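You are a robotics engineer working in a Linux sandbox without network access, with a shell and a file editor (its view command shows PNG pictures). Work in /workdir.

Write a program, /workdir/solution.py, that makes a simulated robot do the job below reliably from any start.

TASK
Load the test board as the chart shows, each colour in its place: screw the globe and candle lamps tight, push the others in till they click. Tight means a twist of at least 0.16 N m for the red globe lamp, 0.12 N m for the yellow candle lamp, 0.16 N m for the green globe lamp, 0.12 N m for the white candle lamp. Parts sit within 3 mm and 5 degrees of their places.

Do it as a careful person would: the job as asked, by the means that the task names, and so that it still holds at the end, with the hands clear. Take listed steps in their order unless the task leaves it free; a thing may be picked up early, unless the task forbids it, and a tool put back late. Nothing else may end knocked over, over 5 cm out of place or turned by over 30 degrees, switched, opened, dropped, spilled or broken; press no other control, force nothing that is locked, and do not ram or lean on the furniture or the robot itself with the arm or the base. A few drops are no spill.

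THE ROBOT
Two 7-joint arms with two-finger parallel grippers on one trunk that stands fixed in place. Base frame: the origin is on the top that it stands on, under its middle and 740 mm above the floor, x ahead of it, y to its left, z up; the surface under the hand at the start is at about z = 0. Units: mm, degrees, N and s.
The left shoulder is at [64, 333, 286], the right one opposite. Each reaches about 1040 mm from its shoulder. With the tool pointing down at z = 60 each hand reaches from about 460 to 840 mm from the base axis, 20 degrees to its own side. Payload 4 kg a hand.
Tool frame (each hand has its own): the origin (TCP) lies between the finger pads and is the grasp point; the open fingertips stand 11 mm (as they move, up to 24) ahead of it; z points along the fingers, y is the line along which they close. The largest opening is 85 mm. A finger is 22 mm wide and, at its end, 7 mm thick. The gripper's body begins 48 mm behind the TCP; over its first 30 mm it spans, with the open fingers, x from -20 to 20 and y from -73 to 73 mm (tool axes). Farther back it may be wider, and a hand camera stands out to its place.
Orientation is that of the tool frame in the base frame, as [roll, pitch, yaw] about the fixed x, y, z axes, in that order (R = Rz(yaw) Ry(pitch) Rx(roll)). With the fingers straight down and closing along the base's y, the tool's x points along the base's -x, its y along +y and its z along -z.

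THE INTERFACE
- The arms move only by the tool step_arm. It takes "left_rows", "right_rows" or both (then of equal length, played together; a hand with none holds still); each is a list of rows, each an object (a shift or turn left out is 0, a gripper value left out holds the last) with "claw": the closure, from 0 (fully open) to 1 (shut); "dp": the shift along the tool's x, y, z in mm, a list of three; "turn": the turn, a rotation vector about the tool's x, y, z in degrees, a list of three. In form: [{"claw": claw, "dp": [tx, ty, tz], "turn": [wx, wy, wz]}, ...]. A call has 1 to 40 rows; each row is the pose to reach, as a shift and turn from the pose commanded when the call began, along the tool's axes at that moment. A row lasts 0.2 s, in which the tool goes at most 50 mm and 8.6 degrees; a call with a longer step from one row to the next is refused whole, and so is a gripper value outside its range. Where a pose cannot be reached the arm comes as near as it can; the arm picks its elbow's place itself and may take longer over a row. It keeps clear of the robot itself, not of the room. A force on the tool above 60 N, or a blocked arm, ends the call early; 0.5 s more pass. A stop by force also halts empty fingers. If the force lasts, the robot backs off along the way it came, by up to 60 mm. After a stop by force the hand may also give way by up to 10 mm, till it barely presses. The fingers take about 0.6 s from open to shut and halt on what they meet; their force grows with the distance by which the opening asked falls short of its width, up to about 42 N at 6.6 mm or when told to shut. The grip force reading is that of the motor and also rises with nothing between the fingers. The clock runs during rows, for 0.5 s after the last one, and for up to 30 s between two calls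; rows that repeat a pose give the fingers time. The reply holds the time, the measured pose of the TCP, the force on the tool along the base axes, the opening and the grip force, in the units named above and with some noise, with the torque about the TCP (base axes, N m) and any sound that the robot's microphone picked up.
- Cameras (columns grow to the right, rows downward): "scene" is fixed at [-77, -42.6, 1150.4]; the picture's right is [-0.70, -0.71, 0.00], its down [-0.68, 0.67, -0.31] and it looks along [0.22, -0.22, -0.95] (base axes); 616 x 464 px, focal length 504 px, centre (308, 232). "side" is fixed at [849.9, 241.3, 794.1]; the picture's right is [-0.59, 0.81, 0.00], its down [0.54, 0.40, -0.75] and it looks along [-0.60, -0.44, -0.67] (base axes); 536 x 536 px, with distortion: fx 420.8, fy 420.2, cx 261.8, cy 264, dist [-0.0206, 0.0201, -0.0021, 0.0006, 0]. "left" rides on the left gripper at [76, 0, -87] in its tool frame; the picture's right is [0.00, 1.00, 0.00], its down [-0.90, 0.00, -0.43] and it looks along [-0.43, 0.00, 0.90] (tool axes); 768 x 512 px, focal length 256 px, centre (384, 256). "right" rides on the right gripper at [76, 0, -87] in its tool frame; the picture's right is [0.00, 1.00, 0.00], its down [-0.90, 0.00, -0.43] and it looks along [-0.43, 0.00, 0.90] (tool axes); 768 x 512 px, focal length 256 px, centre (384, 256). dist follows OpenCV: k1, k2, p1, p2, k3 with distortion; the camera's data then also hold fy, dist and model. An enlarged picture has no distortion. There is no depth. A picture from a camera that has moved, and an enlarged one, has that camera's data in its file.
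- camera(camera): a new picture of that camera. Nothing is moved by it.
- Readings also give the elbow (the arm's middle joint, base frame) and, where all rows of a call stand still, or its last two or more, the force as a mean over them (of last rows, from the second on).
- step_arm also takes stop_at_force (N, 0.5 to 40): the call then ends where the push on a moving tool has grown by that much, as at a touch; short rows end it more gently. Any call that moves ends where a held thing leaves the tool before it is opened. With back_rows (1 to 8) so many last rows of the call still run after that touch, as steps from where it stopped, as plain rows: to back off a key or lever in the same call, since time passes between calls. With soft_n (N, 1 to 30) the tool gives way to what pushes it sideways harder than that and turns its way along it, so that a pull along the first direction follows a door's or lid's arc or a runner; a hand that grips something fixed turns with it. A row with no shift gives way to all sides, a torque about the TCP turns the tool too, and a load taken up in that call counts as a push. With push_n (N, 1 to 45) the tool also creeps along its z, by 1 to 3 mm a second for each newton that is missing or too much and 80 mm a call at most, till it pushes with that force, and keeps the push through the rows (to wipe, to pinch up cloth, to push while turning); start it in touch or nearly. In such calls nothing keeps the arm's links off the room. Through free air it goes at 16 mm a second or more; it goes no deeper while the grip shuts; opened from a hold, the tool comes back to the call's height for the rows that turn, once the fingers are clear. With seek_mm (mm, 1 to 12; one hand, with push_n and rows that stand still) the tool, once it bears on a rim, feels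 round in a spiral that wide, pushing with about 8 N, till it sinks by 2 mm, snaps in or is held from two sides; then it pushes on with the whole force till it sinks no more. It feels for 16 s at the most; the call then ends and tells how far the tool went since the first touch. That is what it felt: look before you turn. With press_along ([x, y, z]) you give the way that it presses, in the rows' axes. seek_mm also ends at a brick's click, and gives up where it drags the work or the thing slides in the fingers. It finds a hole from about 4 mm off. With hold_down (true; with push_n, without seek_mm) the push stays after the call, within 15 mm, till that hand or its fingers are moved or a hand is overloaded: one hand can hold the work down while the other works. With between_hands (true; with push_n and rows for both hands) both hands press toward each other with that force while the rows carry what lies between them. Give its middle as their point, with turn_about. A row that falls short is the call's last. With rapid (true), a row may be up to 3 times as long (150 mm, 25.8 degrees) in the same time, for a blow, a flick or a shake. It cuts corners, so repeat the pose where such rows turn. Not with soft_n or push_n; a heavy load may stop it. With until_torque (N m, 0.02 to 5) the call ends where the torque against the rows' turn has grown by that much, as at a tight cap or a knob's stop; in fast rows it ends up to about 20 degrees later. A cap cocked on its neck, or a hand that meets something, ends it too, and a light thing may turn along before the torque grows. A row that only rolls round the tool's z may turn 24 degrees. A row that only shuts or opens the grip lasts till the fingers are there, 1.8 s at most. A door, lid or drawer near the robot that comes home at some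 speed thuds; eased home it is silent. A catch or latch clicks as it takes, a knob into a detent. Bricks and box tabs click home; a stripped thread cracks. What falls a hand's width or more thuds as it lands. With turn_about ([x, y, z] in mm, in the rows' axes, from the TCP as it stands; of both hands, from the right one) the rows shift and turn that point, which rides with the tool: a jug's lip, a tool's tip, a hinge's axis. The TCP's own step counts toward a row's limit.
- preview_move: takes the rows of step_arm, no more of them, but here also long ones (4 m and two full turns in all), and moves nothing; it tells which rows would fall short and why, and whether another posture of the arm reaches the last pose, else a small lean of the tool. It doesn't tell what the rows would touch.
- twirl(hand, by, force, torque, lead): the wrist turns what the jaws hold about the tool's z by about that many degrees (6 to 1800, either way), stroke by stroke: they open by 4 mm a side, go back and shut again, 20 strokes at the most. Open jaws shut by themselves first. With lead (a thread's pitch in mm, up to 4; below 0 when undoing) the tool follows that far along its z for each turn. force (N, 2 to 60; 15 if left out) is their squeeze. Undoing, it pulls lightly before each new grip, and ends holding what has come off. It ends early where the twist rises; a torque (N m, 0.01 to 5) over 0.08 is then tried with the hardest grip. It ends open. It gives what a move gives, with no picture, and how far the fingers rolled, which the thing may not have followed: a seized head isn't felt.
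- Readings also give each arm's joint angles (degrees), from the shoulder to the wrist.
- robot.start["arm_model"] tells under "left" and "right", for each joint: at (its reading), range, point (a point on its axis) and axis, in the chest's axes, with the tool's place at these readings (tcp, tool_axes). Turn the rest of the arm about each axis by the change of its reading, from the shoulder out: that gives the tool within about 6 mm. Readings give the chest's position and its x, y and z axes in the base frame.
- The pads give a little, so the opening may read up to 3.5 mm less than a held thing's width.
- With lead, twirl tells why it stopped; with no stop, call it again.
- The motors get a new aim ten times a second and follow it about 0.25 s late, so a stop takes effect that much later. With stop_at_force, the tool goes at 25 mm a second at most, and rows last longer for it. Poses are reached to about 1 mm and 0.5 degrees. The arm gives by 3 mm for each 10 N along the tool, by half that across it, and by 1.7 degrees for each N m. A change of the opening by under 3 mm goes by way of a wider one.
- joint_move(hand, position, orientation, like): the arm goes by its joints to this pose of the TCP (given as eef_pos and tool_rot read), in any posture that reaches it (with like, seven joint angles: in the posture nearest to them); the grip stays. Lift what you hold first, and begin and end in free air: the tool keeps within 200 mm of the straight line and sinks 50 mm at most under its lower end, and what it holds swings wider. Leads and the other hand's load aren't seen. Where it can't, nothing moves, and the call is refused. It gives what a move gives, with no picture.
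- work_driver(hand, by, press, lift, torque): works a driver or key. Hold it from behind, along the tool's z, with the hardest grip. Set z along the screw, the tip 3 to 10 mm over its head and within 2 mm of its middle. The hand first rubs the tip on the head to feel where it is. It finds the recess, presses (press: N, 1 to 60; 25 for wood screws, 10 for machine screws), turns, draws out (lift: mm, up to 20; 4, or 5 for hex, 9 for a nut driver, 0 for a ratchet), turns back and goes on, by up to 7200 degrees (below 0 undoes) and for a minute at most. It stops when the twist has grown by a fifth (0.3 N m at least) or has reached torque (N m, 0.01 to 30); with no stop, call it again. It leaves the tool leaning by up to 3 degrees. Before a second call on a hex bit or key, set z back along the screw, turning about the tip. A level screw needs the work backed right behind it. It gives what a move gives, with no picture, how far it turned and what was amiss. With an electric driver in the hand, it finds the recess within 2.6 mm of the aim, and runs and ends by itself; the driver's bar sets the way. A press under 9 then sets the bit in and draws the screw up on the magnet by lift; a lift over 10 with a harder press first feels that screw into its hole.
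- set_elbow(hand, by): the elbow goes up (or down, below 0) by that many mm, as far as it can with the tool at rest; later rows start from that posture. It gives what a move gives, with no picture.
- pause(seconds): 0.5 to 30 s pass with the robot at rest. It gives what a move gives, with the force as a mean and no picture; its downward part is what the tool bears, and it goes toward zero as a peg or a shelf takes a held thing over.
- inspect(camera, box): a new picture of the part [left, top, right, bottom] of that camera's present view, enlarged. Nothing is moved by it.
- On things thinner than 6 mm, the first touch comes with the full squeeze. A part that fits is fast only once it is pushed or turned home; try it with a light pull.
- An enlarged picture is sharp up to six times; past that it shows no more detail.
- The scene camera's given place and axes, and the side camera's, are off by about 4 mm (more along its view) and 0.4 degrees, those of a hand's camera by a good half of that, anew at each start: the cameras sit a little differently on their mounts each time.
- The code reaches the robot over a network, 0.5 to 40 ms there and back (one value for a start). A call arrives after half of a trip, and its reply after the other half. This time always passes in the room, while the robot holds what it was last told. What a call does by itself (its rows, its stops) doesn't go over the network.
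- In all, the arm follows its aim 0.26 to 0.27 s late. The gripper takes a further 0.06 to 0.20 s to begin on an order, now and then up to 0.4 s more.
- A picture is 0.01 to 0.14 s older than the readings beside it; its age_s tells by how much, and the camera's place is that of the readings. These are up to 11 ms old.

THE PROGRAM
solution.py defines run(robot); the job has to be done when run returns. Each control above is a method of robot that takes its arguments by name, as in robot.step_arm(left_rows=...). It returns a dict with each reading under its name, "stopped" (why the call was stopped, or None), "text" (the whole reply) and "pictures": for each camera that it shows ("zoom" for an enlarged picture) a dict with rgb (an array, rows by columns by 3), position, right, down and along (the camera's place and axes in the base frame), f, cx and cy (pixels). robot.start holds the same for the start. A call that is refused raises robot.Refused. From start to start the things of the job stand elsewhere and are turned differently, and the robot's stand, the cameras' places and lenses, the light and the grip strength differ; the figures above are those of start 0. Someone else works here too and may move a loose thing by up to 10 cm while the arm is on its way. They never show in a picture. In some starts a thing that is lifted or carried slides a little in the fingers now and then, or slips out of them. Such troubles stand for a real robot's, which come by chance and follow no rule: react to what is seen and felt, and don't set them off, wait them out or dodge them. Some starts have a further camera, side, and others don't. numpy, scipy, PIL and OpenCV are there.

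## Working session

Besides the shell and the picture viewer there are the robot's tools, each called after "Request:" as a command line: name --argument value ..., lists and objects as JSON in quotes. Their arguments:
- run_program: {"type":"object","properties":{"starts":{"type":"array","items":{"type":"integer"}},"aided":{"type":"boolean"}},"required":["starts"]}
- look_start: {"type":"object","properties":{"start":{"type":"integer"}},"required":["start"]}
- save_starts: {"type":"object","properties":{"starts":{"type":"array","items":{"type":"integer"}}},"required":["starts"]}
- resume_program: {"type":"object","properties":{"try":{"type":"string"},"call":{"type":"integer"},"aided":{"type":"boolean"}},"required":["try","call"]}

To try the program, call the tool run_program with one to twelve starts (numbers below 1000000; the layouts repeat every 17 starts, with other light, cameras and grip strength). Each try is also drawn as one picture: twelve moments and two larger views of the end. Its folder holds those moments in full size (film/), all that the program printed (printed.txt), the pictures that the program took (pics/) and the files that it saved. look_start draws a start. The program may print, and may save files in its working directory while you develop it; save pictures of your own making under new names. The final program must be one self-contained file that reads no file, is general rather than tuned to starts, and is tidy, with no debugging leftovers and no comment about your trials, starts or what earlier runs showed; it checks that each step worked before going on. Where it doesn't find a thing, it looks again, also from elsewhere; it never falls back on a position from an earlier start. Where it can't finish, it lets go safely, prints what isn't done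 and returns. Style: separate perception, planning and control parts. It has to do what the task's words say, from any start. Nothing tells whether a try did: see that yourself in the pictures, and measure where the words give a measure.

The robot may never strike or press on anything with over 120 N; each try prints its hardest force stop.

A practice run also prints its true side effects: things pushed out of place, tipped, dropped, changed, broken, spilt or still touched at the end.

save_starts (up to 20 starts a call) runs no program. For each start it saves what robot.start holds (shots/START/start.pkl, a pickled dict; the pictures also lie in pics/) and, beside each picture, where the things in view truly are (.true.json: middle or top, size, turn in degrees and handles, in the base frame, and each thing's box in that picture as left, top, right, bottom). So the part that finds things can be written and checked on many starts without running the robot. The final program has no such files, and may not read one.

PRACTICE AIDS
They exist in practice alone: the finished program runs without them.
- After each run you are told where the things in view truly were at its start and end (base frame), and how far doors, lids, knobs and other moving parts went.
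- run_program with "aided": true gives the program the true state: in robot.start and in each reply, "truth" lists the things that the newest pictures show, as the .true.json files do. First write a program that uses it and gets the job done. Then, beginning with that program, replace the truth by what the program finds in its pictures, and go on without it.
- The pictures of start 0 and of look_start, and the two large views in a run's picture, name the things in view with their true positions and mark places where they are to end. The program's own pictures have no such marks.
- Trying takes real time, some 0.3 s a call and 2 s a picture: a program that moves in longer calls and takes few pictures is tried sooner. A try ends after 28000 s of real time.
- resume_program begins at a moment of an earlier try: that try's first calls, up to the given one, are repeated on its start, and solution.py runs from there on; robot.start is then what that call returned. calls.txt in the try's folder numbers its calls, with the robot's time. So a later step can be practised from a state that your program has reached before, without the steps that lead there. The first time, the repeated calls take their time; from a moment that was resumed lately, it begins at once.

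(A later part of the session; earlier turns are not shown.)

View /workdir/v/a.png

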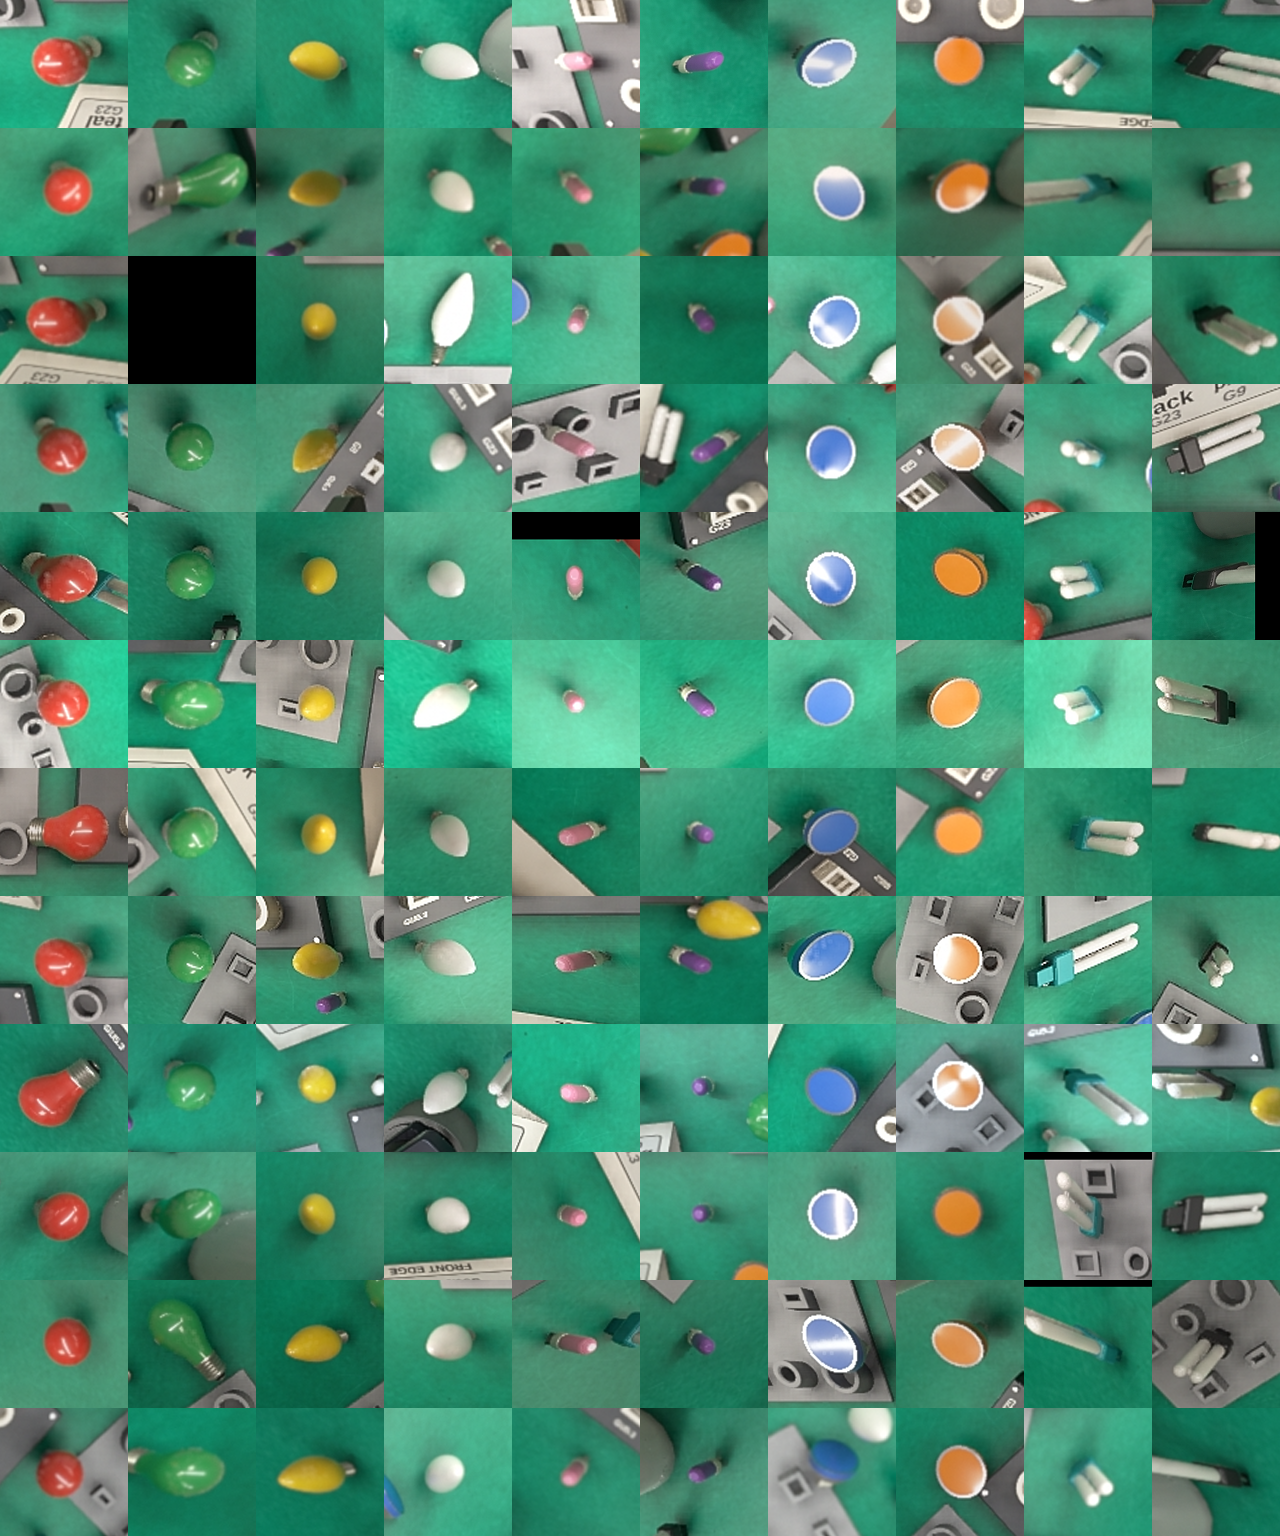

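```bash
cd /workdir && ls -la . src dev && cat src/00_base.py src/10_shapes.py
```

```text
.:
total 84
drwxr-xr-x  9 agent agent  4096 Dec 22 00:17 .
drwxr-xr-x 22 root  root   4096 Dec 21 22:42 ..
drwxr-xr-x  2 agent agent  4096 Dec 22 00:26 dev
-rw-r--r--  1 agent agent   546 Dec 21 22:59 mont.py
-rw-r--r--  1 agent agent   466 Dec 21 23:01 mont2.py
drwxr-xr-x  2 agent agent  4096 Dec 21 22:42 pics
drwxr-xr-x 23 agent agent  4096 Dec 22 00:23 runs
drwxr-xr-x 28 agent agent  4096 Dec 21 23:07 shots
-rw-r--r--  1 agent agent 32242 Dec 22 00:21 solution.py
drwxr-xr-x  2 agent agent  4096 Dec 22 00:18 src
drwxr-xr-x  3 agent agent  4096 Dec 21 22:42 start0
-rw-r--r--  1 agent agent   632 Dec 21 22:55 tools_ls.py
drwxr-xr-x  2 agent agent  4096 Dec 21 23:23 v

dev:
total 112
drwxr-xr-x 2 agent agent  4096 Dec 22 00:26 .
drwxr-xr-x 9 agent agent  4096 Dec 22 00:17 ..
-rw-r--r-- 1 agent agent   576 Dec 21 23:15 board0.npy
-rwxr-xr-x 1 agent agent   213 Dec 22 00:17 build.sh
-rw-r--r-- 1 agent agent  1322 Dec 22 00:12 c1.py
-rw-r--r-- 1 agent agent  1124 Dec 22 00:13 c2.py
-rw-r--r-- 1 agent agent   755 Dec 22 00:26 data.py
-rw-r--r-- 1 agent agent  1476 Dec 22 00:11 h1.py
-rw-r--r-- 1 agent agent  1549 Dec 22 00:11 h2.py
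-rw-r--r-- 1 agent agent  1373 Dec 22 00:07 k1.py
-rwxr-xr-x 1 agent agent   225 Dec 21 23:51 pp.sh
-rw-r--r-- 1 agent agent  1286 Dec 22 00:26 s1.py
-rw-r--r-- 1 agent agent 29567 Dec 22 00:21 sol.py
-rw-r--r-- 1 agent agent  1273 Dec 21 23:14 t1.py
-rw-r--r-- 1 agent agent  2851 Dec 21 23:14 t2.py
-rw-r--r-- 1 agent agent  1611 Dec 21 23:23 t3.py
-rw-r--r-- 1 agent agent  1051 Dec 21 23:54 t4.py
-rw-r--r-- 1 agent agent   105 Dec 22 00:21 tail_quiet.py
-rw-r--r-- 1 agent agent  2570 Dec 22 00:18 tail_survey.py
-rw-r--r-- 1 agent agent   730 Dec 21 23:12 vw.py
-rw-r--r-- 1 agent agent  3326 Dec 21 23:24 xlib.py

src:
total 52
drwxr-xr-x 2 agent agent 4096 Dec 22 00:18 .
drwxr-xr-x 9 agent agent 4096 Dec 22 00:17 ..
-rw-r--r-- 1 agent agent 5512 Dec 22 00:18 00_base.py
-rw-r--r-- 1 agent agent 9248 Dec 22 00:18 10_shapes.py
-rw-r--r-- 1 agent agent 1933 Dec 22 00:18 15_world.py
-rw-r--r-- 1 agent agent  365 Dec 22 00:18 40_head.py
-rw-r--r-- 1 agent agent 4905 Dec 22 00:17 41_arm.py
-rw-r--r-- 1 agent agent 4049 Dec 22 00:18 42_route.py
-rw-r--r-- 1 agent agent 3555 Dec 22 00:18 60_control.py
"""Loads a lamp test board as its chart shows, with two arms and their hand cameras.

Parts of this file: geometry and the shapes of things, perception, planning, control, the job.
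Lengths are in mm, angles in degrees, and a pose is a 4 x 4 matrix in the robot's base frame.
"""
import functools
import itertools
from dataclasses import dataclass, field

import cv2
import numpy as np
from scipy import ndimage
from scipy.optimize import least_squares
from scipy.spatial.transform import Rotation

# ======================================================================================
# Geometry
# ======================================================================================

X_AXIS, Y_AXIS, UP = np.eye(3)
SIDES = ("left", "right")


def norm(v):
    return np.linalg.norm(v, axis=-1)


def unit(v):
    return v / np.maximum(norm(v), 1e-9)[..., None]


def wrap(angle, period=360.0):
    return (angle + period / 2) % period - period / 2


def heading(v):
    return np.degrees(np.arctan2(v[..., 1], v[..., 0]))


def angle_between(a, b):
    return np.degrees(np.arccos(np.clip((unit(a) * unit(b)).sum(-1), -1, 1)))


def pose(position=(0, 0, 0), axes=np.eye(3)):
    result = np.eye(4)
    result[:3, :3], result[:3, 3] = axes, position
    return result


def turn(vector, about=(0, 0, 0)):
    """The turn by a rotation vector about a point."""
    axes = cv2.Rodrigues(np.radians(np.asarray(vector, float)))[0]
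    return pose(about - axes @ about, axes)


def turn_vector(T):
    return Rotation.from_matrix(T[:3, :3]).as_rotvec(degrees=True)


def swing(a, b):
    """Rotation vector of the smallest turn that takes direction a to b."""
    axis = np.cross(a, b)
    return unit(axis if norm(axis) > 1e-9 else np.cross(a, (0.3, 0.5, 0.8))) * angle_between(a, b)


def flat_pose(x, y, yaw=0.0, z=0.0):
    return pose((x, y, z)) @ turn(UP * yaw)


def raised(T, height):
    return pose(UP * height) @ T


def inverse(T):
    return pose(-T[:3, 3] @ T[:3, :3], T[:3, :3].T)


def place(T, points):
    """Points given in the frame T (or in each of a stack of frames), in the outer frame."""
    points = np.asarray(points, float)
    shift = T[..., :3, 3]
    return points @ np.swapaxes(T[..., :3, :3], -1, -2) + (shift if points.ndim == 1 else shift[..., None, :])


def grid(*axes):
    return np.stack(np.meshgrid(*axes, indexing="ij"), -1).reshape(-1, len(axes)).astype(float)


def spaced(low, high, step):
    return np.linspace(low, high, int(np.ceil((high - low) / step)) + 1)


@dataclass(eq=False)
class Solid:
    """A box or a cylinder along its z, grown all round by a radius."""
    pose: np.ndarray
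    half: tuple
    radius: float = 0.0
    round: bool = False

    def moved(self, T):
        return Solid(T @ self.pose, self.half, self.radius, self.round)

    def distance(self, points):
        local = np.abs((points - self.pose[:3, 3]) @ self.pose[:3, :3])
        if self.round:
            beyond = np.stack([norm(local[..., :2]) - self.half[0], local[..., 2] - self.half[2]], -1)
        else:
            beyond = local - self.half
        return norm(np.maximum(beyond, 0)) + np.minimum(beyond.max(-1), 0) - self.radius

    def corners(self):
        """Points whose convex hull is the solid, or a little more."""
        if self.round or self.radius:
            around = np.radians(np.arange(0, 360, 22.5))
            r, h = self.half[0] + self.radius, self.half[2] + 0.7 * self.radius
            return place(self.pose, [(r * np.cos(a), r * np.sin(a), z) for a in around for z in (-h, h)])
        return place(self.pose, grid(*[(-h, h) for h in self.half]))


def box(x, y, z):
    """The box between two bounds on each axis."""
    bounds = np.array([x, y, z], float)
    return Solid(pose(bounds.mean(1)), tuple(np.ptp(bounds, axis=1) / 2))


def cylinder(radius, z, x=0.0, y=0.0):
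    return Solid(pose((x, y, np.mean(z))), (radius, radius, np.ptp(z) / 2), round=True)


def rod(a, b, radius):
    along = np.subtract(b, a)
    return Solid(pose(np.add(a, b) / 2) @ turn(swing(UP, along)), (0, 0, norm(along) / 2), radius)


class Obstacles:
    """A set of solids that tells how far points are from them."""

    def __init__(self, solids):
        self.solids = list(solids)
        centres = np.array([s.pose[:3, 3] for s in self.solids]).reshape(-1, 3)
        reach = np.array([np.abs(s.pose[:3, :3]) @ s.half + s.radius for s in self.solids]).reshape(-1, 3)
        self.low, self.high = centres - reach, centres + reach

    def distance(self, points, limit=30.0):
        """The distance of each point from the nearest solid, up to a limit."""
        flat = points.reshape(-1, 3)
        result = np.full(len(flat), float(limit))
        x, y, z = np.ascontiguousarray(flat.T)
        near = (self.low - limit < flat.max(0)).all(1) & (self.high + limit > flat.min(0)).all(1)
        for i in np.flatnonzero(near):
            low, high = self.low[i] - limit, self.high[i] + limit
            close = np.flatnonzero((z < high[2]) & (y > low[1]) & (y < high[1]) & (x > low[0]) & (x < high[0]))
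            if len(close):
                result[close] = np.minimum(result[close], self.solids[i].distance(flat[close]))
        return result.reshape(points.shape[:-1])

    def hides(self, eye, points):
        """Whether a solid lies between the eye and each of the points."""
        shares = np.linspace(0, 1, 60)[1:-1, None] ** 1.5
        return (self.distance(points[..., None, :] + shares * (eye - points)[..., None, :], 1.0) < 0).any(-1)


# ======================================================================================
# The shapes of the lamps, of the things around them and of the robot's hands
# ======================================================================================

@dataclass(eq=False)
class Piece:
    """A convex piece of a lamp. Its finish is a colour's name, or "own" for the lamp's colour."""
    finish: str
    corners: np.ndarray
    solids: list


def lathed(finish, profile, x=0.0):
    """A round piece, given by (height, radius) pairs."""
    around = np.radians(np.arange(0, 360, 10))
    corners = np.array([(x + r * np.cos(a), r * np.sin(a), z) for z, r in profile for a in around])
    heights, radii = np.transpose(profile)
    cuts = spaced(heights[0], heights[-1], 9.0 if np.ptp(radii) > 5 else 100.0)
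    solids = [cylinder(np.interp(np.linspace(a, b, 5), heights, radii).max(), (a, b), x)
              for a, b in zip(cuts, cuts[1:])]
    return Piece(finish, corners, solids)


def block(finish, length, width, heights, x=0.0):
    solid = box((x - length / 2, x + length / 2), (-width / 2, width / 2), heights)
    return Piece(finish, solid.corners(), [solid])


@dataclass(eq=False)
class Kind:
    """A type of lamp. Its frame starts at the tip of its base: z runs to its top, x along its plug."""
    name: str
    colours: tuple
    pieces: list
    holds: tuple            # (direction of the jaws from x, width) where flats set it, else (None, width)
    band: tuple             # the heights between which the jaws can bear on it
    grip_height: float      # the height on which they close best
    resting_tilt: float     # the tilt of its axis when it lies on a flat surface
    socket_top: float
    socket_half: tuple      # outer half sizes of the socket, across and along the board
    lead: float = 0.0       # of its thread; 0 for a lamp that is pushed in
    tight: float = 0.0      # the least twist that counts as tight, N m

    def corners(self):
        return np.vstack([piece.corners for piece in self.pieces])

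    def length(self):
        return self.corners[:, 2].max()

    def solids(self):
        return [solid for piece in self.pieces for solid in piece.solids]

    def skin(self):
        """Points on its surface, for collision checks."""
        points = grid(*[spaced(a, b, 3.0) for a, b in zip(self.corners.min(0), self.corners.max(0))])
        points = points[np.abs(Obstacles(self.solids).distance(points, 3.0) + 0.5) < 1.0]
        return points[np.unique(np.floor(points / 6.0), axis=0, return_index=True)[1]]


GLOBE = Kind(
    "globe", ("red", "green"),
    [lathed("metal", [(0, 4.5), (1.5, 5.5), (4, 9), (7, 12), (8.5, 13), (26, 13)]),
     lathed("own", [(26, 13), (32, 13.7)]),
     lathed("own", [(32, 13.7), (40, 15.5)]),
     lathed("own", [(40, 15.5), (47, 19)]),
     lathed("own", [(47, 19), (55, 22.7), (59.5, 24.1), (64, 24.5), (70, 23.7), (75, 21.5), (80, 18),
                    (85, 11.5), (87.3, 5.5), (88, 0.1)])],
    holds=((None, 48.5),), band=(61, 66), grip_height=63.5, resting_tilt=78,
    socket_top=50.0, socket_half=(21, 21), lead=3.6, tight=0.16)
CANDLE = Kind(
    "candle", ("yellow", "white"),
    [lathed("metal", [(0, 3), (3, 4.3), (6, 6.3), (8, 6.9), (23, 6.9)]),
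     lathed("own", [(23, 8.2), (29, 10.3)]),
     lathed("own", [(29, 10.3), (37, 15), (44, 17), (50, 17.5), (58, 17), (66, 15), (75, 11.7), (84, 8),
                    (92, 3.3), (94, 1)])],
    holds=((None, 34.5),), band=(47, 55), grip_height=51, resting_tilt=96,
    socket_top=49.0, socket_half=(15, 15), lead=2.8, tight=0.12)
TUBE = Kind(
    "tube", ("black", "teal"),
    [block("own", 15.6, 12.3, (0, 16)), block("own", 32.4, 18, (16, 37))]
    + [lathed("white", [(37, 6.2), (95, 6.2), (98, 5.4), (100.2, 3.1), (101, 0.1)], x) for x in (-7.3, 7.3)],
    holds=((90, 12.4), (270, 12.4), (0, 27), (180, 27)), band=(42, 95), grip_height=80, resting_tilt=93,
    socket_top=43.5, socket_half=(12, 19))
CAPSULE = Kind(
    "capsule", ("pink", "purple"),
    [block("white", 13, 5, (0, 12.5)), lathed("white", [(12.5, 8.4), (24, 8.4)]),
     lathed("own", [(24, 8), (50, 8), (53.5, 7.3), (56.2, 5.2), (57.6, 2.6), (58, 0.1)])],
    holds=((None, 16.8),), band=(27, 51), grip_height=42, resting_tilt=90,
    socket_top=40.6, socket_half=(9, 13))
SPOT = Kind(
    "spot", ("blue", "orange"),
    [block("metal", 1.6, 1.6, (0, 7), x) for x in (-2.65, 2.65)]
    + [block("white", 16, 10, (7, 18)), lathed("metal", [(18, 9), (26, 16.5), (34, 21.5), (39.5, 24)]),
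       lathed("own", [(39.5, 25), (47, 25)])],
    holds=tuple((a, 48.3) for a in range(15, 360, 30)), band=(41, 46), grip_height=43.5, resting_tilt=57,
    socket_top=43.0, socket_half=(11, 14))
KINDS = (SPOT, CAPSULE, CANDLE, GLOBE, TUBE)

# The board's frame: x from its front row to its back row, y to the left along the rows.
BOARD_HALF, BOARD_TOP = (80.0, 187.5), 22.0
SEAT_HEIGHT = 28.0      # of the tip of a lamp that is home
SOCKETS = ([(kind, -38.0, 150.0 - 60 * i) for i, kind in enumerate((TUBE, CAPSULE, SPOT, CAPSULE, SPOT, TUBE))]
           + [(kind, 38.0, 126.0 - 84 * i) for i, kind in enumerate((GLOBE, CANDLE, GLOBE, CANDLE))])
BOARD_SOLIDS = [box((-BOARD_HALF[0], BOARD_HALF[0]), (-BOARD_HALF[1], BOARD_HALF[1]), (0, BOARD_TOP))]
SOCKET_SOLIDS = [cylinder(k.socket_half[0], (BOARD_TOP, k.socket_top), x, y) if k.lead else
                 box((x - k.socket_half[0], x + k.socket_half[0]), (y - k.socket_half[1], y + k.socket_half[1]),
                     (BOARD_TOP, k.socket_top)) for k, x, y in SOCKETS]

# The chart is an A3 sheet on a slanted stand. On the sheet x runs up the slope and y to the left.
SHEET = pose((-97, 0, 0)) @ turn(Y_AXIS * -60)
SHEET_X, SHEET_Y = (8.0, 305.0), (-210.0, 210.0)
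CHART_SOLIDS = [box((-2, 308), SHEET_Y, (-90, 1)).moved(SHEET)]
CHART_CELLS = ([({TUBE: 86.0, CAPSULE: 102.0, SPOT: 107.0}[kind], y * 1.067) for kind, _, y in SOCKETS[:6]]
               + [(221.0, y * 1.067) for _, _, y in SOCKETS[6:]])      # the drawing for each socket

CARRIER_HALF, CARRIER_TOP = (66.0, 92.0), 6.0
CARRIER_HOLDERS = ((37, -60, 20), (37, 0, 14), (37, 60, 20), (-34, -35, 14), (-34, 35, 14))
CARRIER_SOLIDS = ([box((-66, 66), (-92, 92), (0, CARRIER_TOP))]
                  + [box((x - r, x + r), (y - r, y + r), (0, 25)) for x, y, r in CARRIER_HOLDERS])
CRATE_HALF, CRATE_TOP = (85.0, 130.0), 90.0
CRATE_SOLIDS = [box((-85, 85), (-130, 130), (0, CRATE_TOP))]

# The trunk's post stands at the origin. The bench has a low back board, and walls may stand beside it.
POST_SOLIDS = [cylinder(51, (0, 38)), box((-46, 46), (-32, 32), (30, 58)), cylinder(30, (50, 90)),
               box((-115, 67), (-31, 31), (83, 104)), rod((-3, 0, 100), (-180, 0, 500), 24)]
BENCH_X, BENCH_HALF_WIDTH = (-100.0, 725.0), 650.0

PAD_HALF_WIDTH, PAD_LENGTH, FULL_OPENING = 11.0, 37.5, 85.0
HAND_CAMERA = pose((76, 0, -87), np.array([(0, 1, 0), (-0.9026, 0, -0.4304), (-0.4304, 0, 0.9026)]).T)


def fingertip(opening):
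    """How far the fingertips stand ahead of the TCP."""
    return np.sqrt(57.0 ** 2 - (opening / 2 - 4.5) ** 2) - 32.3


def hand_parts(opening):
    """The hand as prisms in the tool frame: (x bounds, outline in y and z). The two pads come first."""
    t, h = fingertip(opening), opening / 2
    finger = [(11.0, [(h, t), (h + 7, t), (h + 7, t - PAD_LENGTH), (h, t - PAD_LENGTH)]),
              (8.0, [(h + 7, t - 5), (h + 13, t - 8), (h + 14, t - 38), (h + 7, t - 38)]),
              (19.5, [(h + 1, t - 39), (h + 13, t - 39), (19, -88), (7, -88)]),
              (14.0, [(h + 7, t - 38), (h + 20, t - 40), (h + 32, t - 52), (68 + h / 8, -68 - h / 5),
                      (64, -100), (30, -100)])]
    parts = [((-x, x), np.multiply(outline, (side, 1))) for x, outline in finger for side in (1, -1)]
    for x, y, z in (((-20, 20), 36, (-50, -80)), ((-39, 39), 39, (-75, -140)), ((-62, -39), 20, (-80, -125))):
        parts.append((x, np.array([(-y, z[0]), (y, z[0]), (y, z[1]), (-y, z[1])], float)))
    return parts


@functools.lru_cache(maxsize=None)
def hand_points(opening):
    """Points on the surface of the hand, its camera and the wrist, for collision checks."""
    mounts = [((58, 96), 18, (-76, -116)), ((39, 60), 12, (-100, -135)), ((35, 80), 47, (-138, -180))]
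    mounts = [(x, np.array([(-y, z[0]), (y, z[0]), (y, z[1]), (-y, z[1])], float)) for x, y, z in mounts]
    points = []
    for i, (x, outline) in enumerate(hand_parts(opening) + mounts):
        step = 6.0 if i < 4 else 13.0
        rim = np.vstack([np.linspace(a, b, int(norm(b - a) / step) + 1, endpoint=False)
                         for a, b in zip(outline, np.roll(outline, -1, 0))])
        face = [p for p in grid(*[spaced(a, b, step) for a, b in zip(outline.min(0), outline.max(0))])
                if cv2.pointPolygonTest(outline.astype(np.float32), tuple(p), True) > 3]
        points += [(a, *p) for a in spaced(*x, step + 2) for p in rim] + [(a, *p) for a in x for p in face]
    around = np.radians(np.arange(0, 360, 24))
    points += [(45 * np.cos(a), 45 * np.sin(a), -z) for a in around for z in range(140, 270, 20)]
    return np.array(points)
```

```bash
cd /workdir && cat src/15_world.py src/40_head.py src/41_arm.py src/42_route.py src/60_control.py
```

```text
@dataclass(eq=False)
class Lamp:
    kind: Kind
    colour: str
    pose: np.ndarray = None     # None while its place is not known
    socket: int = None
    done: bool = False
    tries: int = 0

    def __str__(self):
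        return f"{self.colour} {self.kind.name} lamp"


@dataclass(eq=False)
class World:
    """What is known about the things on the bench."""
    board: np.ndarray = None
    chart: np.ndarray = None
    crate: np.ndarray = None
    carriers: list = field(default_factory=list)
    lamps: list = field(default_factory=lambda: [Lamp(k, colour) for k in KINDS for colour in k.colours])

    def seat(self, lamp):
        """The pose of a lamp that is home in its socket."""
        _, x, y = SOCKETS[lamp.socket]
        return self.board @ flat_pose(x, y, 90, SEAT_HEIGHT)

    def solids(self, without=(), socket=None):
        """All solids on the bench, leaving out some lamps and the socket with a number."""
        sockets = [solid for i, solid in enumerate(SOCKET_SOLIDS) if i != socket]
        things = [(self.board, BOARD_SOLIDS + sockets), (self.chart, CHART_SOLIDS), (self.crate, CRATE_SOLIDS)]
        things += [(carrier, CARRIER_SOLIDS) for carrier in self.carriers]
        things += [(lamp.pose, lamp.kind.solids) for lamp in self.lamps if lamp not in without]
        return POST_SOLIDS + [solid.moved(T) for T, solids in things if T is not None for solid in solids]

    def surroundings(self):
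        """The bench itself, the space beyond its left end, and space in which things not yet found may be."""
        solids = [box((-500, 1500), (-2000, 2000), (-100, 0)), box((BENCH_X[1], 800), (-2000, 2000), (0, 100))]
        if self.board is not None:
            solids.append(box((-500, 1500), self.board[1, 3] + BENCH_HALF_WIDTH + np.array([50, 500]), (0, 1500)))
        if self.chart is None:
            solids.append(box((440, 800), (-2000, 2000), (0, 270)))
        return solids


# ======================================================================================
# Planning
# ======================================================================================

ROW_SHIFT, ROW_TURN = 45.0, 8.0     # the most that the tool moves in one row
TRAVEL_MARGIN = 12.0                # kept from all things at full speed
SURVEY_HEIGHT = 340.0


class ArmModel:
    """The kinematics of one arm. It predicts the postures that the arm takes along a path."""

    def __init__(self, start, side):
        model = start["arm_model"][side]
        chest = pose(start["chest position"], np.transpose(start["chest axes"]))
        self.zero, self.limits = np.array(model["at"]), np.array(model["range"])
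        self.points = place(chest, model["point"])
        self.axes = unit(np.array(model["axis"]) @ chest[:3, :3].T)
        self.tool = chest @ pose(model["tcp"], np.transpose(model["tool_axes"]))
        self.foot = self.points[0] * (1, 1, 0)
        self.shoulder = self.foot + UP * self.points[1, 2]
        self.upper, self.fore, self.last = norm(np.diff([*self.points[1::2], self.tool[:3, 3]], axis=0))
        self.column = cylinder(48, (0, self.shoulder[2]), *self.foot[:2])

    def forward(self, joints):
        """The tool's pose, and a point on each joint's axis with its direction."""
        turns = Rotation.from_rotvec(self.axes * np.radians(joints - self.zero)[:, None]).as_matrix()
        points, axes, R, shift = np.empty((7, 3)), np.empty((7, 3)), np.eye(3), np.zeros(3)
        for i in range(7):
            points[i], axes[i] = R @ self.points[i] + shift, R @ self.axes[i]
            R = R @ turns[i]
            shift = points[i] - R @ self.points[i]
        return pose(shift, R) @ self.tool, points, axes

    def follow(self, joints, path):
        """Joint angles at the end of a path and (shoulder, elbow, wrist) along it, or None if it fails."""
        joints, bones = np.array(joints, float), []
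        low, high = self.limits.T + np.array([[2.0], [-2.0]])
        low, high = np.minimum(low, joints), np.maximum(high, joints)
        tool, points, axes = self.forward(joints)
        for goal in path:
            before = joints
            for attempt in range(5):
                error = np.r_[(goal[:3, 3] - tool[:3, 3]) / 1000,
                              cv2.Rodrigues(goal[:3, :3] @ tool[:3, :3].T)[0].ravel()]
                if norm(error[:3]) < 0.001 and norm(error[3:]) < 0.005:
                    break
                free = np.ones(7)
                free[[0, 2, 4]] = ((joints > low) & (joints < high))[[0, 2, 4]] | (attempt == 0)
                J = np.r_[np.cross(axes, tool[:3, 3] - points).T / 1000, axes.T] * free
                step = np.degrees(J.T @ np.linalg.solve(J @ J.T + 1e-6 * np.eye(6), error))
                joints = joints + step
                joints[[0, 2, 4]] = np.clip(joints, low, high)[[0, 2, 4]]
                tool, points, axes = self.forward(joints)
            else:
                return None
            if (joints < low).any() or (joints > high).any() or np.abs(joints - before).max() > 45:
                return None
            bones.append(points[1::2])
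        return joints, np.array(bones)

    def strain(self, tools):
        """How near tool poses take the arm to its limits with the elbow up: 0 is easy, from 1 on it fails."""
        along = tools[..., :3, 2]
        reach = tools[..., :3, 3] - self.last * along - self.shoulder
        length, line = norm(reach), unit(reach)
        part = (self.upper ** 2 - self.fore ** 2 + length ** 2) / (2 * length)
        height = np.sqrt(np.maximum(self.upper ** 2 - part ** 2, 0))
        elbow = line * part[..., None] + unit(UP - line * line[..., 2:]) * height[..., None]
        bend = angle_between(reach - elbow, along)
        return np.max([(290 - length) / 38, (length - 670) / 55, (bend - 95) / 20, (22 - bend) / 30,
                       (np.abs(self.roll(tools)) - 110) / 62, 0 * length], axis=0)

    def roll(self, tools):
        """The tool's roll from the easiest one, in which its camera faces away from the arm's foot."""
        along, camera = tools[..., :3, 2], tools[..., :3, 0]
        level = camera - (along - UP) * (camera[..., 2] / (along[..., 2] - 1))[..., None]
        return wrap(heading(tools[..., :3, 3] - self.last * along - self.foot) - heading(level))

    def upright(self, position, roll=0.0):
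        """The tool pose at a position with the fingers straight down."""
        return pose(position) @ turn(UP * (heading(position - self.foot) - roll)) @ turn(X_AXIS * 180)

    def elbow_drop(self, joints):
        """How far the elbow is swung from its highest place, in degrees."""
        shoulder, elbow, wrist = self.forward(joints)[1][1::2]
        line = unit(wrist - shoulder)
        return angle_between(np.cross(line, elbow - shoulder), np.cross(line, UP))

    def solids(self, joints):
        """The arm above its column, with the hand."""
        tool, points, _ = self.forward(joints)
        chain = [*points[1::2], place(tool, (0, 0, -95))]
        return ([rod(a, b, r) for a, b, r in zip(chain, chain[1:], (58, 52, 46))]
                + [box((-22, 22), (-75, 75), (-100, 24)).moved(tool), box((0, 96), (-47, 47), (-180, -76)).moved(tool)])


def sweep(a, b, extra_turns=0, pivot=None, shift=ROW_SHIFT, angle=ROW_TURN):
    """Tool poses from a (left out) to b: straight, or on an arc round a pivot."""
    lean = swing(a[:3, 2], b[:3, 2])
    twist = turn_vector(inverse(turn(lean) @ a) @ b)[2] + 360 * extra_turns
    if pivot is None:
        def position(s):
            return a[:3, 3] + s * (b[:3, 3] - a[:3, 3])
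    else:
        p, q = a[:3, 3] - pivot, b[:3, 3] - pivot

        def position(s):
            radius, height, bearing = np.dot((1 - s, s), [(norm(v[:2]), v[2], heading(v)) for v in (p, q)])
            return pivot + place(turn(UP * bearing), (radius, 0, height))
    speed = 8 * norm(np.diff([position(s) for s in np.linspace(0, 1, 9)], axis=0)).max()
    count = int(np.ceil(max(speed / shift, np.hypot(norm(lean), twist) / angle, 1)))
    return [pose(position(s), (turn(lean * s) @ a @ turn(UP * twist * s))[:3, :3])
            for s in np.arange(1, count + 1) / count]


@dataclass(eq=False)
class ArmState:
    tool: np.ndarray
    joints: np.ndarray
    opening: float


class Router:
    """Finds paths that an arm can follow clear of the things, of the robot's post and of the other arm."""

    def __init__(self, world, models, side, other_joints, without=(), socket=None):
        self.model = models[side]
        other = models[SIDES[side == "left"]]
        shared = world.solids(without, socket) + world.surroundings() + other.solids(other_joints) + [other.column]
        self.for_links = Obstacles(shared)
        self.for_hand = Obstacles(shared + [self.model.column])

    def clearance(self, tools, opening, load=None, limit=30.0):
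        """The least distance from any obstacle of the hand, with the points of its load, at these poses."""
        points = hand_points(round(opening))
        if load is not None:
            points = np.vstack([points, load])
        return self.for_hand.distance(place(np.asarray(tools), points), limit).min()

    def follow(self, joints, path):
        """The joint angles at the end of a path, or None if the arm can't follow it with its links clear."""
        result = self.model.follow(joints, path)
        if result is None:
            return None
        joints, bones = result
        shares = np.linspace(0, 1, 9)[:, None, None, None]
        links = bones[:, :2] + shares * (bones[:, 1:] - bones[:, :2])
        return joints if self.for_links.distance(links, 75.0).min() > 70 else None

    def route(self, state, goal, load=None):
        """A path that rises, crosses and comes down to a goal: (poses, joint angles at its end) or None."""
        start = state.tool
        lowest = max(start[2, 3], goal[2, 3])
        for height in [lowest] + [h for h in (180, 230, 280, SURVEY_HEIGHT, 400) if h > lowest + 15]:
            a, b = raised(start, height - start[2, 3]), raised(goal, height - goal[2, 3])
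            margin = min(TRAVEL_MARGIN, self.clearance([start], state.opening, load) - 1) if height > 330 else TRAVEL_MARGIN
            if self.clearance([a, b], state.opening, load) < margin:
                continue
            for pivot, turns in itertools.product((None, self.model.foot), self.turn_choices(a, b)):
                crossing = sweep(a, b, turns, pivot)
                if self.model.strain(np.array(crossing)).max() > 1.6:
                    continue
                if self.clearance(sweep(a, b, turns, pivot, 20, 12), state.opening, load, 15.0) < margin:
                    continue
                rise = sweep(start, a) + [a] if height > start[2, 3] + 1 else []
                fall = [b] + sweep(b, goal) if height > goal[2, 3] + 1 else []
                joints = self.follow(state.joints, rise + crossing + fall)
                if joints is not None:
                    return rise + crossing + fall, joints
        return None

    @staticmethod
    def turn_choices(a, b):
        """The short way round, then the long way round."""
        twist = turn_vector(inverse(turn(swing(a[:3, 2], b[:3, 2])) @ a) @ b)[2]
        return 0, -1 if twist > 0 else 1


# ======================================================================================
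# Control
# ======================================================================================

class Setback(Exception):
    """A step did not work as planned."""


class Hand:
    """Moves one arm and keeps its newest readings."""

    def __init__(self, robot, side, readings):
        self.robot, self.side, self.readings = robot, side, readings
        self.reply = {}

    def call(self, name, **arguments):
        self.reply = getattr(self.robot, name)(**arguments)
        self.readings.update(self.reply)
        return self.reply

    def read(self, name):
        return np.array(self.readings[f"{self.side}_{name}"], float)

    @property
    def tool(self):
        return pose(self.read("eef_pos"), Rotation.from_euler("xyz", self.read("tool_rot"), degrees=True).as_matrix())

    @property
    def opening(self):
        return float(np.clip(self.read("width"), 0, FULL_OPENING))

    @property
    def state(self):
        return ArmState(self.tool, self.read("joint angles"), self.opening)

    def rows(self, path, opening=None):
        back = inverse(self.tool)
        rows = [{"dp": (back @ T)[:3, 3].tolist(), "turn": turn_vector(back @ T).tolist()} for T in path]
        if opening is not None:
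            rows[0]["claw"] = float(np.clip(1 - opening / FULL_OPENING, 0, 1))
        return rows

    def play(self, rows, **options):
        """Runs rows; returns why they were stopped, or None."""
        try:
            reply = self.call("step_arm", **{f"{self.side}_rows": rows}, **options)
        except self.robot.Refused as refusal:
            raise Setback(f"a move was refused ({refusal})") from refusal
        if any("out of reach" in key for key in reply):
            raise Setback("the arm fell short of a pose")
        return reply["stopped"]

    def can_follow(self, path):
        """Asks the robot whether its arm would reach all poses of a path."""
        picked = np.unique(np.linspace(0, len(path) - 1, 40).round().astype(int))
        try:
            reply = self.robot.preview_move(**{f"{self.side}_rows": self.rows([path[i] for i in picked])})
        except self.robot.Refused:
            return True
        return "fall short" not in reply["text"]

    def travel(self, path, opening=None):
        """Follows a path through free air."""
        while path:
            turned = np.cumsum([norm(turn_vector(inverse(a) @ b)) for a, b in zip(path, path[1:39])] + [0])
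            count = int((turned < 160).sum())
            stop = self.play(self.rows(sweep(self.tool, path[0], shift=49, angle=8.5) + path[1:count], opening))
            if stop:
                raise Setback(f"a move was stopped ({stop})")
            path, opening = path[count:], None

    def settle(self, goal, within=0.5, tries=4):
        """Corrects the tool's pose until it is close to a goal."""
        for _ in range(tries):
            error = inverse(self.tool) @ goal
            if norm(error[:3, 3]) < within and norm(turn_vector(error)) < within:
                return
            self.travel(sweep(self.tool, goal, shift=20))

    def feel_to(self, goal, force, step=4.0):
        """Moves slowly to a goal; returns whether a touch ended the move."""
        shift = max(step, norm(goal[:3, 3] - self.tool[:3, 3]) / 39)
        return self.play(self.rows(sweep(self.tool, goal, shift=shift)), stop_at_force=force) is not None

    def set_opening(self, opening):
        self.play(self.rows([self.tool], opening))
```

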